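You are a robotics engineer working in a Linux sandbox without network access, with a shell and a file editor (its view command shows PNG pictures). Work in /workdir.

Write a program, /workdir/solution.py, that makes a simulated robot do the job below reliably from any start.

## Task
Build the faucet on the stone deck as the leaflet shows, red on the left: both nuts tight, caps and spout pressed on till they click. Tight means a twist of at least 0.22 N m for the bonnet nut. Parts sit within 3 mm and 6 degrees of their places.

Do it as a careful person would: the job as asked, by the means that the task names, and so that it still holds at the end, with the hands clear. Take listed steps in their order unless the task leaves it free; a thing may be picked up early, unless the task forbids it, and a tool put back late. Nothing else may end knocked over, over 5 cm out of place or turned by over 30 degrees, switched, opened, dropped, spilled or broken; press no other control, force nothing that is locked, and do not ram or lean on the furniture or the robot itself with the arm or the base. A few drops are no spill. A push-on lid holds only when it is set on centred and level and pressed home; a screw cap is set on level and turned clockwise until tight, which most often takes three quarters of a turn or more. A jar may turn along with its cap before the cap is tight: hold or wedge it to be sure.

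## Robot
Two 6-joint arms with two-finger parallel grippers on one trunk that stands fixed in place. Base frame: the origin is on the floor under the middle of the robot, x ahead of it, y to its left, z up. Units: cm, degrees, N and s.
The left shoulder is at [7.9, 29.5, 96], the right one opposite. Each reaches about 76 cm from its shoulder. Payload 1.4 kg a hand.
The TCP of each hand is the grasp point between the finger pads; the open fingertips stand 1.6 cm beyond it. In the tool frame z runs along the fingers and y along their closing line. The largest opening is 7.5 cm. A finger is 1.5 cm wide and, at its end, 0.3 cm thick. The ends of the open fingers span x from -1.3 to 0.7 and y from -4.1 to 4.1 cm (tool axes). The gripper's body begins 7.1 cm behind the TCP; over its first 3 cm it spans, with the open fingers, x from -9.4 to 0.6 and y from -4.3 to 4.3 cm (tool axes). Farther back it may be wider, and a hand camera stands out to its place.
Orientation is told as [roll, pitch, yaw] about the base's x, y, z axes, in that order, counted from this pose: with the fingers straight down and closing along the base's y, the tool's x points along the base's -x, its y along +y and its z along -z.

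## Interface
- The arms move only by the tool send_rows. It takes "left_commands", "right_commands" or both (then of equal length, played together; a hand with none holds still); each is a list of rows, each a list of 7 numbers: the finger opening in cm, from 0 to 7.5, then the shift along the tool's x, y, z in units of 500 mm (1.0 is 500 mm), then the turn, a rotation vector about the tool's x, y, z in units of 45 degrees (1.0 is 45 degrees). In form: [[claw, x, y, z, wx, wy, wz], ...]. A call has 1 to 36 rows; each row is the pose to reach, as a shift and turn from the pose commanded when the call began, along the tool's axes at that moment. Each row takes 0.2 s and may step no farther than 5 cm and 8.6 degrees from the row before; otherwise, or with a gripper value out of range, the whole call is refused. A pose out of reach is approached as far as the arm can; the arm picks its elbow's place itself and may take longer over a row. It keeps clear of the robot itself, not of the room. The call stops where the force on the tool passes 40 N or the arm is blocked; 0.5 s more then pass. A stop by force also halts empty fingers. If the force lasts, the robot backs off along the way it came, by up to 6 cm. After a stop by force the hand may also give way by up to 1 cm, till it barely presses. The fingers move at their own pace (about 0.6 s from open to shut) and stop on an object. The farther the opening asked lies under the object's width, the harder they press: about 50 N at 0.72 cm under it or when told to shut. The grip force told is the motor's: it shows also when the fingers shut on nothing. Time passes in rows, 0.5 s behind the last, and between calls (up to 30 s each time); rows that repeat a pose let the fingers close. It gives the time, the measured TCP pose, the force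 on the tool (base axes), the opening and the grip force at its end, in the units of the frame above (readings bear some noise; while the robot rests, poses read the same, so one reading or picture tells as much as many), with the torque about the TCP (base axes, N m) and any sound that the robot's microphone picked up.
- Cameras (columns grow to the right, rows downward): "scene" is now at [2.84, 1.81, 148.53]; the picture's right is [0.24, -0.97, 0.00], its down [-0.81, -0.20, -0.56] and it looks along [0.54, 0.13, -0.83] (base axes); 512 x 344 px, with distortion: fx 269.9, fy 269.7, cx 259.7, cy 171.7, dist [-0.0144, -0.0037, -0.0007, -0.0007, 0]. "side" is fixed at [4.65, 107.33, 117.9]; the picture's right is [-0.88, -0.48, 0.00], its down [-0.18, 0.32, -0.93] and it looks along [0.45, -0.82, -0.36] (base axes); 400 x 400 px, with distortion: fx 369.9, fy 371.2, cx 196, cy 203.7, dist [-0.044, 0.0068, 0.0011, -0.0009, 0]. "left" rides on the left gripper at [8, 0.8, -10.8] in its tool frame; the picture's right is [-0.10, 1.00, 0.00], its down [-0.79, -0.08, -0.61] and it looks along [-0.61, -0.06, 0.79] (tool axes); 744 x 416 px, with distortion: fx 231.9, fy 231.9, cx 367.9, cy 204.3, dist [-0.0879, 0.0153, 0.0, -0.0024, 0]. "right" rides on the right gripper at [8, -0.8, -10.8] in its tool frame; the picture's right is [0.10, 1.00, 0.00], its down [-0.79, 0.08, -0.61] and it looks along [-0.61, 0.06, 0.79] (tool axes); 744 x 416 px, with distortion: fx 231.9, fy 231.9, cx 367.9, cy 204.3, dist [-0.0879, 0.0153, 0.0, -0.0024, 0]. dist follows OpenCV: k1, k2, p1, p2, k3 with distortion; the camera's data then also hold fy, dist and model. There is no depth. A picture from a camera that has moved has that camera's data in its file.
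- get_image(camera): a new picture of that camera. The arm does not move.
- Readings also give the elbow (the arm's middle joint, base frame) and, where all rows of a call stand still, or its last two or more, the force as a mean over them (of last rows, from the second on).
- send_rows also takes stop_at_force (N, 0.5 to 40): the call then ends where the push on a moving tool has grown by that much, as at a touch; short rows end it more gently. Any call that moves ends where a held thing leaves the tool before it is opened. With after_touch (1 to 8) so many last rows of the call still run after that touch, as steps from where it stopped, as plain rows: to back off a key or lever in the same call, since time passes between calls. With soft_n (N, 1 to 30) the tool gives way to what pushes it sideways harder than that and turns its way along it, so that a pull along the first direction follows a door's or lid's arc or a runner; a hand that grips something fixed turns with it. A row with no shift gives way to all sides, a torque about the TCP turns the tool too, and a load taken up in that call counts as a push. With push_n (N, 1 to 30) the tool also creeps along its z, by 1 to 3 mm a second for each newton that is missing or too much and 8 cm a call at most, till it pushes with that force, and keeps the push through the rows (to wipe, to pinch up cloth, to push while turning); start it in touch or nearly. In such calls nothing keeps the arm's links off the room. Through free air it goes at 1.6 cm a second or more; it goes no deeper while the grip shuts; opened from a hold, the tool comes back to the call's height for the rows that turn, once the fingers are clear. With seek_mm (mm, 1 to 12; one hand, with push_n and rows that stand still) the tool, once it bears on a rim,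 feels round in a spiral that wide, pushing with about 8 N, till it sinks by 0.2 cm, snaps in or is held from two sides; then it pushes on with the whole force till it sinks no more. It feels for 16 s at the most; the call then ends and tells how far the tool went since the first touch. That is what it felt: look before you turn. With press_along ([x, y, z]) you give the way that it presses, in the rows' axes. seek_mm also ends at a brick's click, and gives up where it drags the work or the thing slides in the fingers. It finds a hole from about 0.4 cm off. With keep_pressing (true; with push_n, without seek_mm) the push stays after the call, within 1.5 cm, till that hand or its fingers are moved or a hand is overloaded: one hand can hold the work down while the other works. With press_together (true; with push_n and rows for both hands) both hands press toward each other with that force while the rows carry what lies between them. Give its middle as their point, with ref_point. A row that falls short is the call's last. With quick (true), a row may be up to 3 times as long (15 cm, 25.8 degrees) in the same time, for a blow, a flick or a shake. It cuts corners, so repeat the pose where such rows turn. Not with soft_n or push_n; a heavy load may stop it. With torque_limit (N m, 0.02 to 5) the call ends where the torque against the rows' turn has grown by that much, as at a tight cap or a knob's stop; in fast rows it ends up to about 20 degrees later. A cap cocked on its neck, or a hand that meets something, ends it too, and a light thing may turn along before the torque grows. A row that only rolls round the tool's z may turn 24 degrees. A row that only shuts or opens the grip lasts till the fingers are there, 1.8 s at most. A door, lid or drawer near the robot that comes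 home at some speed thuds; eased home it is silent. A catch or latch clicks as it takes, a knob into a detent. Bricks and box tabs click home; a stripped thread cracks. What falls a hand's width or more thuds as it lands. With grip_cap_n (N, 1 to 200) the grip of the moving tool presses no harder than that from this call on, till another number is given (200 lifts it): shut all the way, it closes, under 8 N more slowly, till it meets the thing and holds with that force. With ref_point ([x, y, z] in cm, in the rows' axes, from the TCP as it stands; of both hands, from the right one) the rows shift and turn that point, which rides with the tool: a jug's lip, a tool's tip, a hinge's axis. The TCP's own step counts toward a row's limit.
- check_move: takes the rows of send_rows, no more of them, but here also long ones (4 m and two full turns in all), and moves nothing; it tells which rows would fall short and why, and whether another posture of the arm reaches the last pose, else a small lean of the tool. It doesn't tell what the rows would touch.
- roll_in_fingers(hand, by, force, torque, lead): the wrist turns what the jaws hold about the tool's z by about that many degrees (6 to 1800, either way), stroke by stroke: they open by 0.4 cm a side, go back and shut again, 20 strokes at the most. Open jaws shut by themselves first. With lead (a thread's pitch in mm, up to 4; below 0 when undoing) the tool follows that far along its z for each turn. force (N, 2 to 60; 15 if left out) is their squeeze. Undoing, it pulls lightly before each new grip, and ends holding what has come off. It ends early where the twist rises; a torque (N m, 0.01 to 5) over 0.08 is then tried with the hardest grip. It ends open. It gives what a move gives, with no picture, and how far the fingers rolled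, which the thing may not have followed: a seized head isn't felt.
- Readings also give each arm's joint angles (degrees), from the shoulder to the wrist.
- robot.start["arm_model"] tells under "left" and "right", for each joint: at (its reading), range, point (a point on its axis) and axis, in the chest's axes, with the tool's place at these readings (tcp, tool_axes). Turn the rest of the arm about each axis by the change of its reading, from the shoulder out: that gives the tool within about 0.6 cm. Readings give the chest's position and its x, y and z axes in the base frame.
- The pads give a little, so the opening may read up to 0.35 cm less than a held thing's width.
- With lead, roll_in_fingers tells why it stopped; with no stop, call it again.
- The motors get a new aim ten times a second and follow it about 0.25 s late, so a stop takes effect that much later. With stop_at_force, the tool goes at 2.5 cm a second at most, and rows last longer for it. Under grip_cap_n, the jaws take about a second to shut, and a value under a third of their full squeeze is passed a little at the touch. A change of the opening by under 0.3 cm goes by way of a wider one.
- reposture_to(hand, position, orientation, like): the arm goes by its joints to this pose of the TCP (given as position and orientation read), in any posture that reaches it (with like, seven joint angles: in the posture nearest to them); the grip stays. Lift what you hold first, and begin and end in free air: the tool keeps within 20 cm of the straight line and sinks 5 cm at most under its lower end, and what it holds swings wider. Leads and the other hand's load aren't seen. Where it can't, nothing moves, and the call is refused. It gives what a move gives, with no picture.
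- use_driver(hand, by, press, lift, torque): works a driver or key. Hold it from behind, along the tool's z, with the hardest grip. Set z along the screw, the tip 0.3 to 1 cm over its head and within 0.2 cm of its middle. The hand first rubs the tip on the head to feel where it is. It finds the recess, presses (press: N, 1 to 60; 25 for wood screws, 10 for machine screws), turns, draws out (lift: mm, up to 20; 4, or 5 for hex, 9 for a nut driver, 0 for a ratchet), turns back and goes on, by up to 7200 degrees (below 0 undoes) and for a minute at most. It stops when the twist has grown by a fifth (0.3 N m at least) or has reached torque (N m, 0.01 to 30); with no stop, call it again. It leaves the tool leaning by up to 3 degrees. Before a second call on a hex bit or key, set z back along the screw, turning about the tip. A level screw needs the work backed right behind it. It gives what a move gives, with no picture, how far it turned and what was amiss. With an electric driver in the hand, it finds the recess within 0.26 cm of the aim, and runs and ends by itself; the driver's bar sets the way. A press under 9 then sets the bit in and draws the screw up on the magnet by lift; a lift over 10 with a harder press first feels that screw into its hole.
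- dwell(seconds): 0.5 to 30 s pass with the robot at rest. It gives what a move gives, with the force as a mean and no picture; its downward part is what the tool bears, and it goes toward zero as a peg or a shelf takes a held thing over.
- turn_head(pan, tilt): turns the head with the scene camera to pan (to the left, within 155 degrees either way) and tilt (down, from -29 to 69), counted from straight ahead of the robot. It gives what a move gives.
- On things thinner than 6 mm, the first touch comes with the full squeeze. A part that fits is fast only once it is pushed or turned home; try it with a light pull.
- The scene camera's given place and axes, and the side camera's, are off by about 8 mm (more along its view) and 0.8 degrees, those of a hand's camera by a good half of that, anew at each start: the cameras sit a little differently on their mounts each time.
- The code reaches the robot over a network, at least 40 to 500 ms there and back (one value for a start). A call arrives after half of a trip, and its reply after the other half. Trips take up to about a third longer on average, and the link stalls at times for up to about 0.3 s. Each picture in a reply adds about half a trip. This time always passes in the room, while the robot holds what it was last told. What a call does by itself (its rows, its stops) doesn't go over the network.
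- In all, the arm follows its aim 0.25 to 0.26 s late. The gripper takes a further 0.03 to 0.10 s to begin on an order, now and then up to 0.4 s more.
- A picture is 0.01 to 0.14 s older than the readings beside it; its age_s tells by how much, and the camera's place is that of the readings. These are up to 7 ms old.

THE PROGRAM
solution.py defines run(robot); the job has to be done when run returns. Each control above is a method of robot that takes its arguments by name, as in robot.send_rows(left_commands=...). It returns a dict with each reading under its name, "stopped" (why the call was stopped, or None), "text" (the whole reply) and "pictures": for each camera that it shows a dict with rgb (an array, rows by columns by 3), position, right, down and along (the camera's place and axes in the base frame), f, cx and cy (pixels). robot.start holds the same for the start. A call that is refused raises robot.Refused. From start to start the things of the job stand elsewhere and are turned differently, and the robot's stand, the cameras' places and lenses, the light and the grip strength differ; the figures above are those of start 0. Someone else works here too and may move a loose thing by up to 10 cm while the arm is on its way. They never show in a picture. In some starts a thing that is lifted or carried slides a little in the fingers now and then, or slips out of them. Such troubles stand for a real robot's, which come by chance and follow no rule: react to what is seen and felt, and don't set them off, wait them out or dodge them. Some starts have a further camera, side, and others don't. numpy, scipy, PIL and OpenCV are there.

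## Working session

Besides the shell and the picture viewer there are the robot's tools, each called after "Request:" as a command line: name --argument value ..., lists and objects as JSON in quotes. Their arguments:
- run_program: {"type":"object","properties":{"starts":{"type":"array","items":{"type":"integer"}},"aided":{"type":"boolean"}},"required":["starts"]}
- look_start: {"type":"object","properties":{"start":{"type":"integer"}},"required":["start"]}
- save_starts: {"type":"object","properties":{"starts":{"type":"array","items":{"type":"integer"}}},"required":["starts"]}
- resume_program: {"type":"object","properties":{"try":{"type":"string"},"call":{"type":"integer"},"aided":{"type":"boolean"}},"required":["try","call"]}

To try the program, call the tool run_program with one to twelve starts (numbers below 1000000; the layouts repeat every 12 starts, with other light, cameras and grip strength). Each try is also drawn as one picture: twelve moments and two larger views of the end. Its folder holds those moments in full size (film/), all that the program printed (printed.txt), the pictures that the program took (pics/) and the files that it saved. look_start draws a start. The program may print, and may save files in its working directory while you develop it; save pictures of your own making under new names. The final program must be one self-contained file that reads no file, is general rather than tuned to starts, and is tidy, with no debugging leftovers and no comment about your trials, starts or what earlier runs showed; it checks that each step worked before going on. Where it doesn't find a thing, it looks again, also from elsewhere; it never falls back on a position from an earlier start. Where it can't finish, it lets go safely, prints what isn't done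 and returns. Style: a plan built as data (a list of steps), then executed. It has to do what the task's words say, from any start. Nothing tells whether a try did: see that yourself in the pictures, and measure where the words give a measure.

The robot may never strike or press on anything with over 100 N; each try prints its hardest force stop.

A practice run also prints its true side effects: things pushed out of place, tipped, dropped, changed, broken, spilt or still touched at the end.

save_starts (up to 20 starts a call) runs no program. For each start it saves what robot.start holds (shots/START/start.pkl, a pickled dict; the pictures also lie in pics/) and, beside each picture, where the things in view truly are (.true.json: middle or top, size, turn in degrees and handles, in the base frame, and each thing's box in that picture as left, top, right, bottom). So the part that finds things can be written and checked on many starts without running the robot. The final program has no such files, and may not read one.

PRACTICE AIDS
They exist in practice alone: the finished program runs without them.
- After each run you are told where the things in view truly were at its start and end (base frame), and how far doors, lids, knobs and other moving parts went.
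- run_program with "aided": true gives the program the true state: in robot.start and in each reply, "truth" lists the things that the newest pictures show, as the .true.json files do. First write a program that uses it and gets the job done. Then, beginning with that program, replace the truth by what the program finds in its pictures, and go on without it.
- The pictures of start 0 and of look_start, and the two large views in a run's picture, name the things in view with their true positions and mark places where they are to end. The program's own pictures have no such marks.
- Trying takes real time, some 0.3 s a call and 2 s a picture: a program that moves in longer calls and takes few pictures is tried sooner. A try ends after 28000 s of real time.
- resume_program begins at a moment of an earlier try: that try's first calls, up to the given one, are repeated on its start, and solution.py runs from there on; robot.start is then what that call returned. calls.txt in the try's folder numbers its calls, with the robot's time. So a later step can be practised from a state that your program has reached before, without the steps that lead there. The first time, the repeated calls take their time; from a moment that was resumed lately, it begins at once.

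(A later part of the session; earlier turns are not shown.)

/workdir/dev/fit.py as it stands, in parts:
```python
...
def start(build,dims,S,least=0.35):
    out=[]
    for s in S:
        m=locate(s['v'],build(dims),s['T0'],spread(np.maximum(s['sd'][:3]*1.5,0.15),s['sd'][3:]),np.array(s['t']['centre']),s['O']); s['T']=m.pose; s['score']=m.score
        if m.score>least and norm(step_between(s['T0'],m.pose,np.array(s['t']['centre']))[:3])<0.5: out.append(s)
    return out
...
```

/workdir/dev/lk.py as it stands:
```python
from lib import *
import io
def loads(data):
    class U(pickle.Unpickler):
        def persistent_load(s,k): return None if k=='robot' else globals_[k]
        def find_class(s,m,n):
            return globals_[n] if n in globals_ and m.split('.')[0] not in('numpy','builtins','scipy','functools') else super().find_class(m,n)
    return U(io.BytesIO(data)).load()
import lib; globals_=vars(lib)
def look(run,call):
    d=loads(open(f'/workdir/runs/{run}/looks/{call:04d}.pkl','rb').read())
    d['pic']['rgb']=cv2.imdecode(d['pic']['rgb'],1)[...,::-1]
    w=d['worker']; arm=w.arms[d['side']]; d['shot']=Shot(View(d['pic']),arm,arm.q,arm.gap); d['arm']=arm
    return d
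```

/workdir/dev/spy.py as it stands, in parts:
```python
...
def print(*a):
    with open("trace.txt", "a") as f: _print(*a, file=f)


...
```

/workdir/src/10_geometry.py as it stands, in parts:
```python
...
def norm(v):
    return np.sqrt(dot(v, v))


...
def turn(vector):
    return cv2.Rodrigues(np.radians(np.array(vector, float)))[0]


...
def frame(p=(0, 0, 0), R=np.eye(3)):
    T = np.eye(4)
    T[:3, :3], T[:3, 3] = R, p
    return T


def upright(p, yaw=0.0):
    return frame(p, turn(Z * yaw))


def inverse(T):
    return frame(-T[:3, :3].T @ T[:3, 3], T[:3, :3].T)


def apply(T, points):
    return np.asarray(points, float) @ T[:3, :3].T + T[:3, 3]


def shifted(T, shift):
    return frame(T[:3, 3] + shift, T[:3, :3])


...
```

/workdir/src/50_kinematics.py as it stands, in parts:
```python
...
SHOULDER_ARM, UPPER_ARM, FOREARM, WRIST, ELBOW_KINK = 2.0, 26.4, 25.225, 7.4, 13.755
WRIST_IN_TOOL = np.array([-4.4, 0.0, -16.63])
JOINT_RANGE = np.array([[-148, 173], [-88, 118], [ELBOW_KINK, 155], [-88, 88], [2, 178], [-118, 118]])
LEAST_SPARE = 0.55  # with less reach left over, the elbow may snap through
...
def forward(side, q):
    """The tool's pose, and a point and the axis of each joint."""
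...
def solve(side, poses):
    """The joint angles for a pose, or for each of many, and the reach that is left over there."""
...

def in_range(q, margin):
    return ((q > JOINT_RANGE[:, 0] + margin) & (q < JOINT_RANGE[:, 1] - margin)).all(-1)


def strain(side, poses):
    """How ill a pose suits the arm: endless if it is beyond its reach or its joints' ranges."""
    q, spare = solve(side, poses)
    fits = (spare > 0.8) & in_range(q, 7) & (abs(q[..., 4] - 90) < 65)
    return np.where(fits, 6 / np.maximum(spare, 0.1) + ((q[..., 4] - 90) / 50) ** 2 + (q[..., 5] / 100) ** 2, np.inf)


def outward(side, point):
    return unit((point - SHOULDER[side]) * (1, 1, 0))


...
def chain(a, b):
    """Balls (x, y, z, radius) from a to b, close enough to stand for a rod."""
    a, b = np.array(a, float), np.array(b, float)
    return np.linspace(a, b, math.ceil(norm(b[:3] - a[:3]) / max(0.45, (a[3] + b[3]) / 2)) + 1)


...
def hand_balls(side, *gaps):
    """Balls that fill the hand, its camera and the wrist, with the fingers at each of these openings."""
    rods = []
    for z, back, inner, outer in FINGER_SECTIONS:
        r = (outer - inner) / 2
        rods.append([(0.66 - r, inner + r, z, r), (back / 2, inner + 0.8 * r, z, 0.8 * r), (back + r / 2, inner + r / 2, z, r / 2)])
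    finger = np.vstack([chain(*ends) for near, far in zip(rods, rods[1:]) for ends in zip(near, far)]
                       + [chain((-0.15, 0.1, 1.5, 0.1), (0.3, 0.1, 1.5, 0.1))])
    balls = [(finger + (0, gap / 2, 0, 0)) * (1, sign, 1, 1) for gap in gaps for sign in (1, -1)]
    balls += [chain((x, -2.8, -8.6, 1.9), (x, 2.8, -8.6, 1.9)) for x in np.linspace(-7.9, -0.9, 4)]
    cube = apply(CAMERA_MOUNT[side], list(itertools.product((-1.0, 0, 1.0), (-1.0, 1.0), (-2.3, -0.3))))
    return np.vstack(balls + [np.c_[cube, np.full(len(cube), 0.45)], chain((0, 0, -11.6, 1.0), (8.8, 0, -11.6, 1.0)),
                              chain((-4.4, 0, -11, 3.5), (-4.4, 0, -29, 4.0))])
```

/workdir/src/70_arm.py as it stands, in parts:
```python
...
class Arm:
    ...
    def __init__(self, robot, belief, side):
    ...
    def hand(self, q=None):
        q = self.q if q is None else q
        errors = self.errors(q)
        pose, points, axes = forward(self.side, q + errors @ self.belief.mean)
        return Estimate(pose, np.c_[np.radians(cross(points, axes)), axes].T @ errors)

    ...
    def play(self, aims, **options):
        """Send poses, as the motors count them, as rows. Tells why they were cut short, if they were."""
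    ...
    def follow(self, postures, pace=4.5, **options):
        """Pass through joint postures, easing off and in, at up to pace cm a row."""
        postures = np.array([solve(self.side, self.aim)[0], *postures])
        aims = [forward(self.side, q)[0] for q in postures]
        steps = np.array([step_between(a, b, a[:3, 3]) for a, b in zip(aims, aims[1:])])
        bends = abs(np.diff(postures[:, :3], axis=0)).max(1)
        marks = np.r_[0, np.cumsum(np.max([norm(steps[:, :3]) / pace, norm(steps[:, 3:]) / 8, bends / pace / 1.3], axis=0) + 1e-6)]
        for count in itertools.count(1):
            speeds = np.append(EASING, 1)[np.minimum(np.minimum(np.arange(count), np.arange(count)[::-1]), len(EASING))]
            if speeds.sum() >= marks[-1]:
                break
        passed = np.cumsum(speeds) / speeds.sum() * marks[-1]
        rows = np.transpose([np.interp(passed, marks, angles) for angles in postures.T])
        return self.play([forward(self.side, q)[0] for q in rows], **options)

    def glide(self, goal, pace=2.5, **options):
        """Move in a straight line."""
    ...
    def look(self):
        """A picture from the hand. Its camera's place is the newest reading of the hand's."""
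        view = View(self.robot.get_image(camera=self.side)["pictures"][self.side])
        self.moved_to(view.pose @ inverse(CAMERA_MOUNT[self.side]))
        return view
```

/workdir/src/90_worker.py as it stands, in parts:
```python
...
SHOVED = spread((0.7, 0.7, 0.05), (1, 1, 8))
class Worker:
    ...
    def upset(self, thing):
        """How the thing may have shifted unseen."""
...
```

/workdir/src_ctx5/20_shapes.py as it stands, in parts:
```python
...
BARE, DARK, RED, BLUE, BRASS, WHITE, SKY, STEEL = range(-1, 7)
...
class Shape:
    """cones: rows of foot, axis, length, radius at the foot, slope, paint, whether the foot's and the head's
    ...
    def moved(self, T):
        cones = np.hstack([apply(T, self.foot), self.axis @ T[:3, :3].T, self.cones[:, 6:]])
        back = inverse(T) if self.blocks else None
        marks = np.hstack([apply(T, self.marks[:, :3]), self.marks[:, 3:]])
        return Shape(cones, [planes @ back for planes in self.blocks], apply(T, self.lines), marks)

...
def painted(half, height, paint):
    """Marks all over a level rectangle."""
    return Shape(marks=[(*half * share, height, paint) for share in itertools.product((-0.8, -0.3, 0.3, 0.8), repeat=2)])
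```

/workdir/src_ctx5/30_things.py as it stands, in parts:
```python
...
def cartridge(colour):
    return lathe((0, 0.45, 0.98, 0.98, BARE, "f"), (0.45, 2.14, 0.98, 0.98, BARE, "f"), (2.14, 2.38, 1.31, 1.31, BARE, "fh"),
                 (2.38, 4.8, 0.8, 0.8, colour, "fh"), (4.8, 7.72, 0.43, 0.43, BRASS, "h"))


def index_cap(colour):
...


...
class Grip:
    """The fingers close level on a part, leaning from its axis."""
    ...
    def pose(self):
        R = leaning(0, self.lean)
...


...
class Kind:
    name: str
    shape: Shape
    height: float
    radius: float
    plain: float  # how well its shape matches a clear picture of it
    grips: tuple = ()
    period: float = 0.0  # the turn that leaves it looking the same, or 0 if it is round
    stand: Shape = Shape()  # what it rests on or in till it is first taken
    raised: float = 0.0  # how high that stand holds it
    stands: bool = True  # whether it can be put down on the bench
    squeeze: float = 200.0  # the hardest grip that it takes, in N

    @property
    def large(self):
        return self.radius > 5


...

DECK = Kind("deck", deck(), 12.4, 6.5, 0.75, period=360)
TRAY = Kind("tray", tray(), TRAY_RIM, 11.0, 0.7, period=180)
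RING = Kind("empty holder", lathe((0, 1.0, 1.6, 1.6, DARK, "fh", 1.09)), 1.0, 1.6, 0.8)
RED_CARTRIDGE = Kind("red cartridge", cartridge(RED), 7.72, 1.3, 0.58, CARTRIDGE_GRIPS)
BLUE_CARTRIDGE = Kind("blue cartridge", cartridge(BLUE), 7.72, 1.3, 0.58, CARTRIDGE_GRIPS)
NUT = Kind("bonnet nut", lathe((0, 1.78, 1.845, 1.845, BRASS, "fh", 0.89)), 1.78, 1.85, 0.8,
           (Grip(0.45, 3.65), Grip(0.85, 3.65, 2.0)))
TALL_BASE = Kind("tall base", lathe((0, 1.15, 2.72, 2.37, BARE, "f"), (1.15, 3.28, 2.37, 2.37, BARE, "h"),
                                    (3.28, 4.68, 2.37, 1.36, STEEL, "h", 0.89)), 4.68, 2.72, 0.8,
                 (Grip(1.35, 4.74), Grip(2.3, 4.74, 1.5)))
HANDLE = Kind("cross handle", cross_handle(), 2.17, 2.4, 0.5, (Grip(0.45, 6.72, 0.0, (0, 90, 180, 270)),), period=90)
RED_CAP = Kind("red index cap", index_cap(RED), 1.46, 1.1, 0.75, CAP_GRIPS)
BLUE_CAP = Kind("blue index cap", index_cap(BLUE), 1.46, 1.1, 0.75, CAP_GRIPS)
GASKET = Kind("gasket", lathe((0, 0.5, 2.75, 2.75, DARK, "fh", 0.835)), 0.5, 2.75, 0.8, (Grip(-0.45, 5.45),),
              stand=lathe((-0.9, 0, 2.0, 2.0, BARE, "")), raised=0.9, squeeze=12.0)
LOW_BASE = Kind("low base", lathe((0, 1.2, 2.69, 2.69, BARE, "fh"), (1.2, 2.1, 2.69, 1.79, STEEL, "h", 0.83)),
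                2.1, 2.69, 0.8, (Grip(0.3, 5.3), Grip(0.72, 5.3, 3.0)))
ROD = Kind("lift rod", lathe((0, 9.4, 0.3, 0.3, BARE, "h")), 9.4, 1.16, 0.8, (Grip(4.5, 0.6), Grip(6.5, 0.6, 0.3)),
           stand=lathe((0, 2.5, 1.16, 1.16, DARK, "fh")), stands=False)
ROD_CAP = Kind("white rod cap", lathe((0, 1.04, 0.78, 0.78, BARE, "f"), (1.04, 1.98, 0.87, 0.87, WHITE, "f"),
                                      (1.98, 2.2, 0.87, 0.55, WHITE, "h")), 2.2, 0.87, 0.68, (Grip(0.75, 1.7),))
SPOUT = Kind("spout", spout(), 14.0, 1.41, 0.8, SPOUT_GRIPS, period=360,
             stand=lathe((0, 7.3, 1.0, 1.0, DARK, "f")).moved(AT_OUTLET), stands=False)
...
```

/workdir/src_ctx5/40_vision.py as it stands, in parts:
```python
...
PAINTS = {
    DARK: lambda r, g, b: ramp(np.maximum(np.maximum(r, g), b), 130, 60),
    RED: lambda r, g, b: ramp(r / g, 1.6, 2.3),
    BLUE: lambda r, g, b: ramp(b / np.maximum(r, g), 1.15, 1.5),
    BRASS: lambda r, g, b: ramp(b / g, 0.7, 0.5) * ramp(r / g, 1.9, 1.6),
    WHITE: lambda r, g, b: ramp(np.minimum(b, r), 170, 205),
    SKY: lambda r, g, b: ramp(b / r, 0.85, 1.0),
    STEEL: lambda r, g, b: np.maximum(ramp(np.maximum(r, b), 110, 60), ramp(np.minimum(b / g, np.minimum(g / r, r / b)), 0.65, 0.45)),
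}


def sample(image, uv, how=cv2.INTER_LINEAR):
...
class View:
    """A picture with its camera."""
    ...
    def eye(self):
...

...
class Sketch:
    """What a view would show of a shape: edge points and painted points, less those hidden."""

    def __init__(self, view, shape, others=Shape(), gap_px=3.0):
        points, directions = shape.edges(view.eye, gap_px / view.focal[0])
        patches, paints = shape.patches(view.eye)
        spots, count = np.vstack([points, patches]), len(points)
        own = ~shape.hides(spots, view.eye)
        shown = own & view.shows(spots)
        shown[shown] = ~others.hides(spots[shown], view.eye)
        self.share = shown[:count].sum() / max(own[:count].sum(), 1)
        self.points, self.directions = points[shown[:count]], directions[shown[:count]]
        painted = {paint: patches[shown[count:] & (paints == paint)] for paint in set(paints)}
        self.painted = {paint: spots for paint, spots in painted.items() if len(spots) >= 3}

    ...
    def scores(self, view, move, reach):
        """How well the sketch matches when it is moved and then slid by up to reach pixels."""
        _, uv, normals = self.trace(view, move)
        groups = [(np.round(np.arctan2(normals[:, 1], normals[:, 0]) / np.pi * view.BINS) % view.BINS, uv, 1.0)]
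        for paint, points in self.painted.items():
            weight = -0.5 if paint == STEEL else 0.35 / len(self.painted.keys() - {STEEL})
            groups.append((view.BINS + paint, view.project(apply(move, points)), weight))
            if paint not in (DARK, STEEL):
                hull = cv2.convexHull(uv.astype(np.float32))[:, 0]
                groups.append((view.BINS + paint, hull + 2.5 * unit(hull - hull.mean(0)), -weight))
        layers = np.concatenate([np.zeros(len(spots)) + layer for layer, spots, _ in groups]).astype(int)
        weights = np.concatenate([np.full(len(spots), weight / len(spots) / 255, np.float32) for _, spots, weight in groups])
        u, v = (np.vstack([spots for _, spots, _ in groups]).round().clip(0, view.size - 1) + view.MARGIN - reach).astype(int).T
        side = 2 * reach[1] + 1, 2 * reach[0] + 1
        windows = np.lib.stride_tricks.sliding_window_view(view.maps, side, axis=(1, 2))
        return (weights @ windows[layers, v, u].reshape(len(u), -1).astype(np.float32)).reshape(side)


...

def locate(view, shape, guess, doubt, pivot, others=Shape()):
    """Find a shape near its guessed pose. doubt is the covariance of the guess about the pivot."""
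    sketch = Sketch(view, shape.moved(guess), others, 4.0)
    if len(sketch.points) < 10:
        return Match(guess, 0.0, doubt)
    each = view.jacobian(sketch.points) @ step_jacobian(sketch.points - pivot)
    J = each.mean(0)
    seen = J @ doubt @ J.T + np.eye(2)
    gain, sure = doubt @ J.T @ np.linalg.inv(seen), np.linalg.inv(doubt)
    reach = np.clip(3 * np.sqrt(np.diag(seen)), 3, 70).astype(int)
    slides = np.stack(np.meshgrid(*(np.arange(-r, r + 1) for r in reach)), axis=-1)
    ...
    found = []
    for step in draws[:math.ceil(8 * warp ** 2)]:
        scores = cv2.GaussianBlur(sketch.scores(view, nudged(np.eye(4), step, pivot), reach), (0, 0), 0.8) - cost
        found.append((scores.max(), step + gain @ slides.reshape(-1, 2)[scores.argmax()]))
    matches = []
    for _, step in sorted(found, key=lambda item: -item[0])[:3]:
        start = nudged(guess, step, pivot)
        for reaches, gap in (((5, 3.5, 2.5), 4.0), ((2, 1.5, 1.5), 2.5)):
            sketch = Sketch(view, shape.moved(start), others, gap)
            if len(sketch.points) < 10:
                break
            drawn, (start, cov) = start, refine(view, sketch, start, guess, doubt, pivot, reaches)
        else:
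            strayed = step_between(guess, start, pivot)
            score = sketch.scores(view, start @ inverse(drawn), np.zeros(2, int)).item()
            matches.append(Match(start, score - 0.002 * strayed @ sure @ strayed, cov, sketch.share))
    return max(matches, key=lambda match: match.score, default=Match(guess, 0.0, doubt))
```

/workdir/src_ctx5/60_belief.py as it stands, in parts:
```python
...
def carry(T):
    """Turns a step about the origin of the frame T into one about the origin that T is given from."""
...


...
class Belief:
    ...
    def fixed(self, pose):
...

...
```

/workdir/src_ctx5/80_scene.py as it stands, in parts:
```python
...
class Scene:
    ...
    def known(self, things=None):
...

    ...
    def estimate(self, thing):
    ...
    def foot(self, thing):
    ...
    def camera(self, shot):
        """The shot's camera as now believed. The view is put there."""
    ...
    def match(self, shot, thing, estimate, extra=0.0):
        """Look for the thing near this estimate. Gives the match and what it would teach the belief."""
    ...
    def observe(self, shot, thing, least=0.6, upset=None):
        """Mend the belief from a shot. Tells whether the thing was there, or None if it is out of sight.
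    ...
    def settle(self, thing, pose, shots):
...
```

```bash
cd /workdir; grep -ho "heard: [a-z ,]*" runs/014_start*/trace.txt | sort | uniq -c; grep -n -B7 -A6 "slipped" runs/014_start*/trace.txt | cut -c1-210 | head -60
```

```text
      7 heard: pop
      1 heard: pop 
     16 heard: snap
      1 heard: snap 
      1 heard: thud
      1 heard: thud 
runs/014_start2/trace.txt-173-    look[356] d:T1.07 t:-0.00 t:T1.23 ch:T1.06 err [-0.02  0.01  0.01] tilt 0/1 yawerr 0
runs/014_start2/trace.txt-174-    look[358] ch:T0.97 err [-0.01  0.02 -0.01] tilt 0/1 yawerr 0
runs/014_start2/trace.txt-175-    crept in 4, miss [-0.04 -0.06  0.03]
runs/014_start2/trace.txt-176-    shut gap 6.72 force 50.6
runs/014_start2/trace.txt-177-    look[365] ch:T1.03 err [-0.03 -0.01  0.08] tilt 1/2 yawerr -0 deckpos [-14.3  17.8] foot -3.0 yaw 20
runs/014_start2/trace.txt-178-  insert left lean 30 tip 0.45 off 5 spare 11.4
runs/014_start2/trace.txt-179-    [366] heard: thud | stopped in row 6 (left hand): the held thing left the tool; the commanded pose is now the measured one
runs/014_start2/trace.txt:180:fit cross handle hot: the cross handle slipped out of the fingers
runs/014_start2/trace.txt-181-  surveyed, missing: []
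runs/014_start2/trace.txt-182-  off: []
runs/014_start2/trace.txt-183-  approach cross handle at [42.8  48.04 74.41] left lean 30 tip 0.45 off -35 spare 20.3
runs/014_start2/trace.txt-184-    look[390] d:T1.04 t:-0.00 t:T1.36 ric:T1.06 lb:T1.13 ch:T0.63/0.72 err [ 0.05  0.   -0.01] tilt 0/3 yawerr 33
runs/014_start2/trace.txt-185-    look[392] ch:T0.60/0.64 err [ 0.03 -0.02  0.01] tilt 0/3 yawerr 33
runs/014_start2/trace.txt-186-    crept in 4, miss [-0.02 -0.03  0.04]
--
runs/014_start9/trace.txt-79-    swung to -28 of -120 F [-7.8  3.3  0.1] T [-0.05 -0.24 -0.25] gap 3.55
runs/014_start9/trace.txt-80-STEP 8 fit bonnet nut cold call 159 t 345.7 cpu 53
runs/014_start9/trace.txt-81-  approach bonnet nut at [ 58.81 -25.36  74.32] right lean 49 tip 0.45 off 36 spare 13.3
runs/014_start9/trace.txt-82-    look[164] d:T1.04 t:T0.76/1.09 t:T1.31 eh:T1.14 bic:-0.00 lr:T0.64/0.67 bn:T1.30 err [ 0.02  0.03 -0.09] tilt 0/0
runs/014_start9/trace.txt-83-    look[166] bn:T1.23 err [ 0.03  0.01 -0.1 ] tilt 0/0
runs/014_start9/trace.txt-84-    crept in 4, miss [0.04 0.03 0.05]
runs/014_start9/trace.txt-85-    shut gap 3.69 force 53.0
runs/014_start9/trace.txt:86:fit bonnet nut cold: the bonnet nut slipped out of the fingers
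runs/014_start9/trace.txt-87-  approach bonnet nut at [ 58.69 -25.17  74.32] right lean 49 tip 0.45 off 31 spare 14.4
runs/014_start9/trace.txt-88-    look[180] d:T1.07 t:T1.13 t:T1.33 eh:T1.12 bic:-0.00 lr:T0.66/0.67 bn:T1.30 err [ 0.03 -0.02 -0.09] tilt 0/0
runs/014_start9/trace.txt-89-    look[182] bn:T1.25 err [ 0.01 -0.03 -0.07] tilt 0/0
runs/014_start9/trace.txt-90-    crept in 5, miss [-0.   -0.03 -0.01]
runs/014_start9/trace.txt-91-    shut gap 3.71 force 53.6
runs/014_start9/trace.txt-92-    look[190] bn:T0.85/0.80 err [-0.02 -0.16  0.17] tilt 1/1 deckpos [ -7.63 -28.64] foot -2.3
```

```bash
cd /workdir; grep -n -A16 "STEP 21" runs/014_start6/trace.txt | cut -c1-200 | tail -8;  grep -n -A42 "STEP 32" runs/014_start6/trace.txt | cut -c1-200 | grep -v "look\[\|crept"
```

```text
206-    look[430] d:T0.96 rc:-1.31 ric:T0.93/0.94 err [ 0.35 -0.08 -0.16] tilt 2/2 deckpos [-1.56 10.25] foot 9.6
207-    crept in 4, miss [0.02 0.01 0.13]
208-    look[435] d:T1.00 rc:-0.00 ric:T0.87/0.87 err [ 0.3  -0.04 -0.16] tilt 2/2 deckpos [-1.15 10.07] foot 7.9
209-    crept in 1, miss [-0.07  0.02 -0.02]
210-    [437] heard: snap
211-    press[437] 5  F [-7.6  2.2  3.9] gap 2.05 foot [-0.5  10.04  6.78]
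212-    press[438] 28  F [-7.8  2.1 32.9] gap 2.05 foot [-0.84 10.11  5.64]
213-    [439] heard: pop
445:STEP 32 fit spout shank call 828 t 1264.6 cpu 115
446-  approach spout at [ 56.63 -31.68  74.28] right lean 56 tip 8.8 off 1 spare 20.8
450-    shut gap 2.12 force 59.0
452-  insert right lean 56 tip 8.8 off -41 spare 4.3
458-    [853] heard: snap
459-    press[853] 8  F [-0.2  4.5  8.1] gap 2.16 foot [-0.86 -0.19  2.68]
460-    press[854] 28  F [-2.   3.4 28. ] gap 2.12 foot [-0.39 -0.13  2.03]
462-STEP 33 square spout shank call 858 t 1308.6 cpu 118
463-STEP 34 press_home spout shank call 858 t 1308.6 cpu 118
464-  approach spout at [52.11  8.51 83.17] left lean 41 tip 8.8 off 23 spare 9.8
468-    shut gap 2.16 force 59.2
469-    press[870] 8  F [-8.9  4.1  6.7] gap 2.16 foot [-0.96  0.3   2.68]
470-    press[871] 28  F [-19.6   4.9  33.7] gap 2.2 foot [-0.29  0.39  1.31]
471-    [872] stopped in row 1 (left hand): the force on the tool passed its limit at 41 N (the readings are from after the stop); the commanded pose is now the measured one
473-press_home spout shank: the spout does not go home
474-  approach spout at [52.11  8.52 83.09] left lean 41 tip 8.8 off 24 spare 9.8
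478-    shut gap 2.16 force 59.3
479-    press[885] 8  F [-6.5  2.5  7.1] gap 2.16 foot [-0.95  0.13  2.51]
480-    press[886] 28  F [-17.    1.9  34.4] gap 2.16 foot [-0.35  0.22  1.21]
481-    [887] stopped in row 1 (left hand): the force on the tool passed its limit at 40 N (the readings are from after the stop); the commanded pose is now the measured one
483-press_home spout shank: the spout does not go home
484-  approach spout at [52.12  8.53 83.1 ] left lean 41 tip 8.8 off 25 spare 10.0
```

```bash
cd /workdir; for s in 0 2 6 9 10; do echo "== $s"; awk '/^STEP (2[1-4]|3[0-9])/{p=1} /^STEP 2[5-9]/{p=0} p' runs/014_start$s/trace.txt | grep "STEP.* fit\|heard\|press\[" | cut -c1-112 | sed 's/  */ /g; s/call.*//; s/gap [0-9.]*//; s/| stopped.*/STOP/' | awk 'NR<=26' | tr '\n' ';'; echo; done
```

```text
== 0
STEP 21 fit red index cap hot ; [428] heard: snap; press[428] 5 F [-3.2 -0.7 7.2]  foot [-0.82 10.12 6.85]; press[429] 28 F [-15. -1.1 35.8]  foot [-1.08 10.03 5.55]; [430] heard: pop; [432] heard: snap; press[444] 5 F [-4.8 -1.7 7.9]  foot [-0.96 10.11 6.91]; press[445] 28 F [-12.8 -0.9 34.1]  foot [-1.2 10.01 5.65]; [446] heard: pop; [459] heard: snap; press[459] 5 F [-10.2 -0.7 5. ]  foot [-0.9 10.07 6.98]; press[460] 28 F [-3.5 -0.3 10.9]  foot [-0.83 10.09 6.83]; press[474] 5 F [-7.3 -1.5 5.7]  foot [-0.98 10.22 6.98]; press[475] 28 F [-15. -2.5 33.6]  foot [-1.16 10. 5.71]; press[489] 5 F [-5.6 -0.5 6. ]  foot [-0.96 10.16 7.01]; press[490] 28 F [-14.8 -1.9 34.8]  foot [-1.17 9.97 5.73]; press[504] 5 F [0.8 0.1 6.8]  foot [-0.94 10.11 7.03]; press[505] 28 F [-15.6 -2. 34.6]  foot [-1.19 10.02 5.71];STEP 23 fit blue index cap cold ; [535] heard: snap; press[535] 5 F [ 0.8 -0.5 9.9]  foot [ -0.82 -10.12 6.84]; press[536] 28 F [-14.5 5.9 35.2]  foot [ -1.08 -10.27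 5.6 ]; [537] heard: pop STOP; [538] heard: snap; press[551] 5 F [-4.3 0. 5.4]  foot [ -1.03 -10.03 7.07]; press[552] 28 F [ 0.2 -0.3 9.8]  foot [ -1. -10.24 6.89];
== 2
STEP 21 fit red index cap hot ; [484] heard: snap; press[484] 5 F [2.3 0.7 9.8]  foot [-0.65 10.09 6.81]; press[485] 28 F [-11.3 2.7 33.9]  foot [-0.92 10.12 5.65]; press[499] 5 F [-5.4 0.3 4.4]  foot [-0.83 10.16 6.96]; press[500] 28 F [-16.7 1.2 36. ]  foot [-1.08 10.17 5.73]; press[514] 5 F [-5.9 0.1 5.2]  foot [-0.83 10.07 6.94]; press[515] 28 F [-14.6 1.5 35. ]  foot [-1.09 10.1 5.74]; press[529] 5 F [-8.5 0.8 3.3]  foot [-0.86 10.2 6.93]; press[530] 28 F [-16.5 2.1 35.7]  foot [-1.08 10.18 5.76]; press[544] 5 F [-2.8 -0.1 12.3]  foot [-0.83 10.02 6.83]; press[545] 28 F [-6.2 0.7 13. ]  foot [-0.76 10.08 6.75]; press[562] 5 F [-6.5 -0.6 4.8]  foot [-0.81 10.27 6.85]; press[563] 28 F [-14.9 1.1 35.2]  foot [-1.09 10.19 5.6 ];STEP 23 fit blue index cap cold ; [594] heard: snap; press[594] 5 F [-1.2 0.8 10.7]  foot [ -0.71 -10.3 6.76]; press[595] 28 F [-2.9 1.2 12.3]  foot [ -0.62 -10.43 6.74]; press[611] 5 F [-8.6 4.5 3.2]  foot [ -0.92 -10.17 6.92]; press[612] 28 F [-3.2 1.1 11.3]  foot [ -0.85 -10.18 6.73]; press[626] 5 F [-1.6 0.8 7.2]  foot [ -0.94 -10.13 6.98]; press[627] 28 F [ 0.3 0.3 10.5]  foot [ -0.91 -10.14 6.86]; press[641] 5 F [-10.1 4.8 3.2]  foot [ -0.93 -10.21 6.97]; press[642] 28 F [-3.5 1.9 12.9]  foot [ -0.88 -10.24 6.81]; press[656] 5 F [-6.8 3.4 3.6]  foot [ -0.9 -10.15 7.04]; press[657] 28 F [-0.6 0.3 11.9]  foot [ -0.88 -10.2 6.85];
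== 6
STEP 21 fit red index cap hot ; [437] heard: snap; press[437] 5 F [-7.6 2.2 3.9]  foot [-0.5 10.04 6.78]; press[438] 28 F [-7.8 2.1 32.9]  foot [-0.84 10.11 5.64]; [439] heard: pop; [451] heard: snap; press[452] 5 F [-6.9 1.8 5.2]  foot [-0.73 10.1 6.77]; press[453] 28 F [-12.1 2.1 33.5]  foot [-0.97 10.17 5.6 ]; [454] heard: pop; [467] heard: snap; press[467] 5 F [-1.4 0.4 6.8]  foot [-0.7 10.09 6.82]; press[468] 28 F [-13.6 4. 36.3]  foot [-1. 10.12 5.61]; press[482] 5 F [ 1.2 -0.1 6.3]  foot [-0.7 10.12 6.9 ]; press[483] 28 F [-14.8 4.4 36.3]  foot [-0.97 10.18 5.63]; press[497] 5 F [-0.9 0.6 6.1]  foot [-0.69 10.1 6.88]; press[498] 28 F [-15.1 3.8 36.1]  foot [-0.97 10.17 5.65]; press[512] 5 F [ 3.2 -0.3 8. ]  foot [-0.7 10.09 6.87]; press[513] 28 F [-14. 5.3 34.7]  foot [-0.97 10.1 5.69];STEP 23 fit blue index cap cold ; [545] heard: snap; press[545] 5 F [ 1.8 0.9 10.7]  foot [ -0.76 -10.01 6.79]; press[546] 28 F [-13.9 -8.9 35.5]  foot [ -1.01 -10.19 5.49]; press[563] 5 F [-9.1 -5.1 1.4]  foot [ -0.82 -10.1 6.93]; press[564] 28 F [-14.5 -7.4 12.1]  foot [ -0.71 -10.08 6.7 ]; press[578] 5 F [-6.7 -3.9 4.2]  foot [ -0.82 -10.12 6.99]; press[579] 28 F [-2.5 -1.9 11.3]  foot [-0.85 -9.95 6.85];
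== 9

== 10
STEP 21 fit red index cap hot ; [447] heard: snap; press[447] 5 F [-0.4 0.9 6.9]  foot [-0.98 10.09 6.9 ]; press[448] 28 F [-10.7 0.1 36.2]  foot [-1.28 10.17 5.79]; [449] heard: pop; press[462] 5 F [ 0.6 -1.3 6.7]  foot [-0.95 10.26 6.94]; [463] heard: snap; press[463] 28 F [-10.4 0.2 35.7]  foot [-1.27 10.24 5.84]; [464] heard: pop;STEP 23 fit blue index cap cold ; press[495] 5 F [-2.1 1.7 6.9]  foot [ -0.5 -10.54 6.76]; press[496] 28 F [ 3.8 -1. 9.1]  foot [ 0.44 -10.88 4.06];
```

```bash
cd /workdir/dev; cat > h1.py <<'EOF'
from lk import *
import collections
TRUE_NAME = {'deck': 'faucet deck', 'tall base': 'tall handle base', 'gasket': 'spout gasket', 'low base': 'low spout base', 'spout': 'gooseneck spout'}
def true_of(d,sc,thing,T=None):
    T=sc.pose(thing) if T is None else T; c=apply(T,(-4.05 if thing.kind is SPOUT else 0,0,thing.kind.height/2))
    ts=[t for t in d['truth'] or [] if t['name']==TRUE_NAME.get(thing.kind.name,thing.kind.name)]
    return (min(ts,key=lambda t:norm(np.array(t['centre'])-c)) if ts else None),c
_init=Sketch.__init__; MODE=[0]
def init(s,*a,**k):
    _init(s,*a,**k)
    if MODE[0]==1: s.painted={p:v for p,v in s.painted.items() if p in (RED,BLUE,BRASS)}
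    if MODE[0]==2: s.painted={}
Sketch.__init__=init
if __name__=='__main__':
  out=[]
  for run in sys.argv[2:]:
    for f in sorted(glob.glob(f'../runs/{run}/looks/*.pkl')):
        c=int(f[-8:-4]); d=look(run,c); w=d['worker']; sc=w.scene; things=sc.known(d['things'])
        if not things: continue
        for t in things:
            if t.kind is not TRAY and t.kind is not RING:
                tr,_=true_of(d,sc,t); td,cd=true_of(d,sc,sc.deck); G=upright((*td['centre'][:2],74),td['yaw']+90)@inverse(sc.pose(sc.deck)) if td else np.eye(4)
                rec=dict(run=run,call=c,kind=t.kind.name,hold='arm' if isinstance(t.holder,Arm) else 'deck' if t.holder else 'loose',main=t is things[-1],plain=t.kind.plain,dist=norm(sc.foot(t)-sc.camera(d['shot']).pose[:3,3]))
                for mode in (0,1,2):
                    MODE[0]=mode; up=w.upset(t); m,_=sc.match(d['shot'],t,sc.estimate(t),0 if up is None or t.holder is not None and False else carry(frame(-sc.pose(t)[:3,2]*0))@up*0 if isinstance(t.holder,Arm) else up)
                    rec[mode]=(m.score,m.share,norm(apply(G,true_of(d,sc,t,m.pose)[1])-tr['centre']) if tr else -1)
                    if t is things[-1] and t.holder is None:
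                        T=shifted(sc.pose(t),turn(Z*c*77)@X*(2*t.kind.radius+3)); rec['neg',mode]=sc.match(d['shot'],t,sc.belief.fixed(T),SHOVED)[0].score
                out.append(rec); MODE[0]=0
            sc.observe(d['shot'],t,upset=w.upset(t))
  pickle.dump(out,open(sys.argv[1],'wb'))
EOF
(python3 h1.py /tmp/h1a.pkl 014_start0 014_start5 014_start9 & python3 h1.py /tmp/h1b.pkl 014_start2 014_start6 014_start10; wait) 2>&1 | tail
cat > h2.py <<'EOF'
import pickle,numpy as np,collections
R=pickle.load(open('/tmp/h1a.pkl','rb'))+pickle.load(open('/tmp/h1b.pkl','rb'))
G=collections.defaultdict(list)
for r in R:
    if r['main'] or r['kind']=='deck': G[r['kind'].replace('red ','').replace('blue ',''),r['hold']].append(r)
for k,rs in sorted(G.items()):
    s=f'{k[0][:9]:9} {k[1]:5} n{len(rs):3} sh{np.min([r[0][1] for r in rs]):.2f}'
    for m in (0,1,2):
        ok=[r[m][0] for r in rs if 0<=r[m][2]<0.55 and r[m][1]>0.15]; bad=[r[m][0] for r in rs if r[m][2]>=0.55 and r[m][1]>0.15]; neg=[r['neg',m] for r in rs if ('neg',m) in r]
        s+=f' | {np.min(ok or [0]):.2f} {np.median(ok or [0]):.2f} bad{len(bad):2} {np.max(bad or [0]):.2f}'+(f' neg {np.sort(neg)[-2]:.2f}' if len(neg)>1 else ' '*9)
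    print(s)
EOF
python3 h2.py
```

```text
bonnet nu arm   n 44 sh0.84 | 0.67 0.77 bad 0 0.00          | 0.67 0.77 bad 0 0.00          | 0.47 0.53 bad 0 0.00         
bonnet nu deck  n 33 sh0.79 | 0.59 0.80 bad 0 0.00          | 0.59 0.80 bad 0 0.00          | 0.45 0.53 bad 0 0.00         
bonnet nu loose n 24 sh0.89 | 0.91 0.99 bad 0 0.00 neg 0.43 | 0.90 0.99 bad 0 0.00 neg 0.30 | 0.57 0.65 bad 0 0.00 neg 0.30
cartridge arm   n 44 sh0.86 | 0.47 0.60 bad 4 0.68          | 0.47 0.60 bad 4 0.68          | 0.41 0.45 bad 3 0.49         
cartridge deck  n 11 sh0.51 | 0.69 0.74 bad 0 0.00          | 0.69 0.74 bad 0 0.00          | 0.45 0.50 bad 0 0.00         
cartridge loose n 31 sh0.00 | 0.61 0.73 bad 7 0.82 neg 0.26 | 0.61 0.73 bad 7 0.82 neg 0.26 | 0.44 0.49 bad 7 0.53 neg 0.27
cross han arm   n 38 sh0.97 | 0.29 0.51 bad 3 0.37          | 0.21 0.36 bad 3 0.33          | 0.21 0.36 bad 3 0.33         
cross han deck  n 14 sh0.88 | 0.14 0.26 bad 2 0.20          | 0.28 0.33 bad 0 0.00          | 0.28 0.33 bad 0 0.00         
cross han loose n 28 sh0.98 | 0.30 0.51 bad 1 0.34 neg 0.19 | 0.17 0.38 bad 0 0.00 neg 0.17 | 0.17 0.38 bad 0 0.00 neg 0.17
deck      loose n464 sh0.00 | 0.10 0.72 bad14 0.78          | 0.08 0.74 bad12 0.82          | 0.10 0.48 bad 9 0.48         
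gasket    arm   n 12 sh0.88 | 0.75 0.85 bad 1 0.80          | 0.40 0.51 bad 1 0.45          | 0.40 0.51 bad 1 0.45         
gasket    deck  n  3 sh0.57 | 0.85 0.85 bad 0 0.00          | 0.50 0.50 bad 0 0.00          | 0.50 0.50 bad 0 0.00         
gasket    loose n  6 sh1.00 | 0.79 0.84 bad 0 0.00 neg 0.22 | 0.44 0.52 bad 0 0.00 neg 0.21 | 0.44 0.52 bad 0 0.00 neg 0.21
index cap arm   n 32 sh0.79 | 0.57 0.69 bad 2 0.76          | 0.57 0.69 bad 2 0.76          | 0.39 0.50 bad 2 0.58         
index cap deck  n111 sh0.74 | 0.57 0.78 bad18 0.87          | 0.57 0.78 bad18 0.87          | 0.40 0.50 bad18 0.53         
index cap loose n 16 sh1.00 | 0.63 0.78 bad 2 0.78 neg 0.24 | 0.63 0.78 bad 2 0.78 neg 0.24 | 0.45 0.49 bad 2 0.43 neg 0.24
lift rod  arm   n 12 sh0.49 | 0.40 0.54 bad 3 0.54          | 0.40 0.54 bad 3 0.54          | 0.40 0.54 bad 3 0.54         
lift rod  deck  n  9 sh0.69 | 0.40 0.45 bad 3 0.43          | 0.40 0.45 bad 3 0.43          | 0.40 0.45 bad 3 0.43         
lift rod  loose n  6 sh0.76 | 0.80 0.81 bad 2 0.84 neg 0.36 | 0.49 0.53 bad 2 0.53 neg 0.29 | 0.49 0.53 bad 2 0.53 neg 0.29
low base  arm   n 12 sh0.90 | 0.64 0.78 bad 0 0.00          | 0.48 0.52 bad 0 0.00          | 0.48 0.52 bad 0 0.00         
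low base  deck  n  3 sh0.86 | 0.49 0.52 bad 0 0.00          | 0.51 0.52 bad 0 0.00          | 0.51 0.52 bad 0 0.00         
low base  loose n  6 sh1.00 | 0.86 0.94 bad 0 0.00 neg 0.13 | 0.51 0.59 bad 0 0.00 neg 0.13 | 0.51 0.59 bad 0 0.00 neg 0.13
spout     arm   n  8 sh0.87 | 0.36 0.40 bad 1 0.36          | 0.36 0.40 bad 1 0.36          | 0.36 0.40 bad 1 0.36         
spout     deck  n 17 sh0.40 | 0.23 0.51 bad 0 0.00          | 0.23 0.51 bad 0 0.00          | 0.23 0.51 bad 0 0.00         
spout     loose n  4 sh0.14 | 0.45 0.55 bad 1 0.38 neg 0.35 | 0.45 0.55 bad 1 0.38 neg 0.35 | 0.45 0.55 bad 1 0.38 neg 0.35
tall base arm   n 40 sh0.86 | 0.08 0.74 bad 1 0.24          | 0.41 0.48 bad 1 0.50          | 0.41 0.48 bad 1 0.50         
tall base deck  n 34 sh0.68 | 0.40 0.49 bad 0 0.00          | 0.40 0.43 bad 0 0.00          | 0.40 0.43 bad 0 0.00         
tall base loose n 31 sh0.00 | 0.32 0.86 bad 9 0.89 neg 0.30 | 0.42 0.51 bad 9 0.56 neg 0.28 | 0.42 0.51 bad 9 0.56 neg 0.28
white rod arm   n 12 sh0.74 | 0.08 0.41 bad 6 0.48          | 0.36 0.43 bad 6 0.40          | 0.36 0.43 bad 6 0.40         
white rod deck  n 38 sh0.94 | 0.19 0.31 bad22 0.34          | 0.29 0.37 bad22 0.26          | 0.29 0.37 bad22 0.26         
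white rod loose n  6 sh1.00 | 0.40 0.53 bad 0 0.00 neg 0.18 | 0.30 0.36 bad 0 0.00 neg 0.15 | 0.30 0.36 bad 0 0.00 neg 0.15
```

```bash
cd /workdir; python3 - <<'EOF'
import re
def sub(path, *pairs):
    s = open(path).read()
    for a, b in pairs:
        assert s.count(a) == 1, (path, a, s.count(a))
        s = s.replace(a, b)
    open(path, 'w').write(s)

sub('src/30_things.py',
("    plain: float  # how well its shape matches a clear picture of it\n",
 "    plain: float  # how well its shape matches a clear picture of it, with all its paints\n"
 "    faint: float  # the least match that tells it from the background, with its fast paints alone\n"),
("12.4, 6.5, 0.75, period=360", "12.4, 6.5, 0.75, 0.42, period=360"),
("TRAY_RIM, 11.0, 0.7, period=180", "TRAY_RIM, 11.0, 0.7, 0.35, period=180"),
("1.0, 1.6, 0.8)\nRED_C", "1.0, 1.6, 0.8, 0.45)\nRED_C"),
("cartridge(RED), 7.72, 1.3, 0.58,", "cartridge(RED), 7.72, 1.3, 0.58, 0.38,"),
("cartridge(BLUE), 7.72, 1.3, 0.58,", "cartridge(BLUE), 7.72, 1.3, 0.58, 0.38,"),
("1.78, 1.85, 0.8,\n", "1.78, 1.85, 0.8, 0.45,\n"),
("4.68, 2.72, 0.8,\n", "4.68, 2.72, 0.8, 0.34,\n"),
("2.17, 2.4, 0.5, (Grip(0.45, 6.72, 0.0, (0, 90, 180, 270)),), period=90)", "2.17, 2.4, 0.5, 0.24, (Grip(0.45, 6.72, 0.0, (0, 90, 180, 270)),),\n              period=90)"),
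("index_cap(RED), 1.46, 1.1, 0.75,", "index_cap(RED), 1.46, 1.1, 0.75, 0.43,"),
("index_cap(BLUE), 1.46, 1.1, 0.75,", "index_cap(BLUE), 1.46, 1.1, 0.75, 0.43,"),
("0.5, 2.75, 0.8, (Grip", "0.5, 2.75, 0.8, 0.42, (Grip"),
("2.1, 2.69, 0.8, (Grip", "2.1, 2.69, 0.8, 0.34, (Grip"),
("9.4, 1.16, 0.8, (Grip", "9.4, 1.16, 0.8, 0.38, (Grip"),
("2.2, 0.87, 0.68, (Grip", "2.2, 0.87, 0.68, 0.23, (Grip"),
("14.0, 1.41, 0.8, SPOUT", "14.0, 1.41, 0.8, 0.35, SPOUT"),
)

sub('src/40_vision.py',
("0.65, 0.45)),\n}\n", "0.65, 0.45)),\n}\nFAST_PAINTS = DARK, RED, BLUE, BRASS, SKY  # these look the same in the shade of the hand\n"),
("    def __init__(self, view, shape, others=Shape(), gap_px=3.0):", "    def __init__(self, view, shape, others=Shape(), gap_px=3.0, heeded=PAINTS):"),
("for paint in set(paints)}", "for paint in heeded}"),
("""            if paint not in (DARK, STEEL):
                hull""", """            if paint == WHITE:
                groups += [(view.BINS + foreign, groups[-1][1], -0.5) for foreign in (RED, BLUE)]
            if paint not in (DARK, STEEL):
                hull"""),
("def locate(view, shape, guess, doubt, pivot, others=Shape()):", "def locate(view, shape, guess, doubt, pivot, others=Shape(), heeded=FAST_PAINTS):"),
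("shape.moved(guess), others, 4.0)", "shape.moved(guess), others, 4.0, heeded)"),
("shape.moved(start), others, gap)", "shape.moved(start), others, gap, heeded)"),
)

sub('src/50_kinematics.py',
("""def in_range(q, margin):
    return ((q > JOINT_RANGE[:, 0] + margin) & (q < JOINT_RANGE[:, 1] - margin)).all(-1)
""", """def leeway(q):
    \"\"\"How far the joints are from the ends of their ranges.\"\"\"
    return np.minimum(q - JOINT_RANGE[:, 0], JOINT_RANGE[:, 1] - q).min(-1)


def links(side, poses):
    \"\"\"For each of these poses of the hand: points along the arm, from the wrist to halfway up the forearm.\"\"\"
    _, lift, elbow, pitch, _, _ = np.radians(solve(side, poses)[0]).T[..., None]
    centre = poses[:, :3, :3] @ WRIST_IN_TOOL + poses[:, :3, 3]
    wrist, fore = (outward(side, centre) * np.sin(slope) + Z * np.cos(slope)
                   for slope in (lift + elbow + pitch, lift + elbow - math.radians(ELBOW_KINK)))
    return np.stack([centre - WRIST / 2 * wrist] + [centre - WRIST * wrist - up * fore for up in (0, 4.5, 9, 13.5)], axis=1)
"""),
("in_range(q, 7)", "(leeway(q) > 7)"),
("chain((-4.4, 0, -11, 3.5), (-4.4, 0, -29, 4.0))", "chain((-4.4, 0, -11, 3.5), (-4.4, 0, -19, LINK_RADIUS))"),
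("WRIST_IN_TOOL = np.array([-4.4, 0.0, -16.63])\n", "WRIST_IN_TOOL, LINK_RADIUS = np.array([-4.4, 0.0, -16.63]), 4.0\n"),
)

sub('src/70_arm.py',
("""        self.sounds += re.findall(r"\\b(snap|pop)\\b", reply.get("text", ""))
""", """        self.listen(reply)

    def listen(self, reply):
        \"\"\"Note the sounds of things that click on or off, with the time and the place of the hand.\"\"\"
        for heard in re.findall("heard:(.*)", reply.get("text", "")):
            self.sounds += [(reply["time"], self.read[:3, 3], word) for word in re.findall("snap|pop", heard)]
"""),
("""        rows = np.transpose([np.interp(passed, marks, angles) for angles in postures.T])
        return self.play([forward(self.side, q)[0] for q in rows], **options)
""", """        rows = np.transpose([np.interp(passed, marks, angles) for angles in postures.T])
        settling = int(min(marks[-1], 12 / max(solve(self.side, aims[-1])[1], 2)))
        return self.play([forward(self.side, q)[0] for q in rows] + aims[-1:] * settling, **options)
"""),
("""        \"\"\"Pass through joint postures, easing off and in, at up to pace cm a row.\"\"\"""",
 """        \"\"\"Pass through joint postures, easing off and in, at up to pace cm a row. A stretched arm needs time to settle.\"\"\""""),
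("""        view = View(self.robot.get_image(camera=self.side)["pictures"][self.side])
""", """        reply = self.robot.get_image(camera=self.side)
        self.listen(reply)
        view = View(reply["pictures"][self.side])
"""),
)
EOF
grep -n "heard" runs/014_start2/calls.txt | head -3; python3 - <<'EOF'
import pickle,glob
d=pickle.load(open('/workdir/shots/0/start.pkl','rb')); print(list(d)); print(d.get('text','')[-300:])
EOF
grep -h "heard" runs/014_start*/trace.txt | sed 's/.*heard/heard/' | cut -c1-60 | sort | uniq -c
```

```text
['stopped', 'text', 'time', 'left_position', 'left_orientation', 'left_ft_force', 'left_ft_torque', 'left_finger_gap', 'left_gripper_force', 'left_joint angles', 'left_elbow', 'right_position', 'right_orientation', 'right_ft_force', 'right_ft_torque', 'right_finger_gap', 'right_gripper_force', 'right_joint angles', 'right_elbow', 'chest position', 'chest axes', 'head pan, tilt', 'pictures', 'arm_model']
[-0.02, -0.01, 0.01]
right_finger_gap: 7.49
right_gripper_force: 0.0
right_joint angles: [42.4, 13.8, 0.0, 85.3, 80.6, 90.4, 41.8]
right_elbow: [12.09, -24.4, 121.6]
chest position: [-0.0, -0.0, 96.0]
chest axes: [[1.0, -0.0004, 0.0], [0.0004, 1.0, 0.0], [0.0, 0.0, 1.0]]
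head pan, tilt: [13.7, 56.3]
      7 heard: pop
      1 heard: pop | stopped in row 1 (left hand): the force on the 
     16 heard: snap
      1 heard: snap | stopped in row 10 (left hand): the force on th
      1 heard: thud
      1 heard: thud | stopped in row 6 (left hand): the held thing l
```

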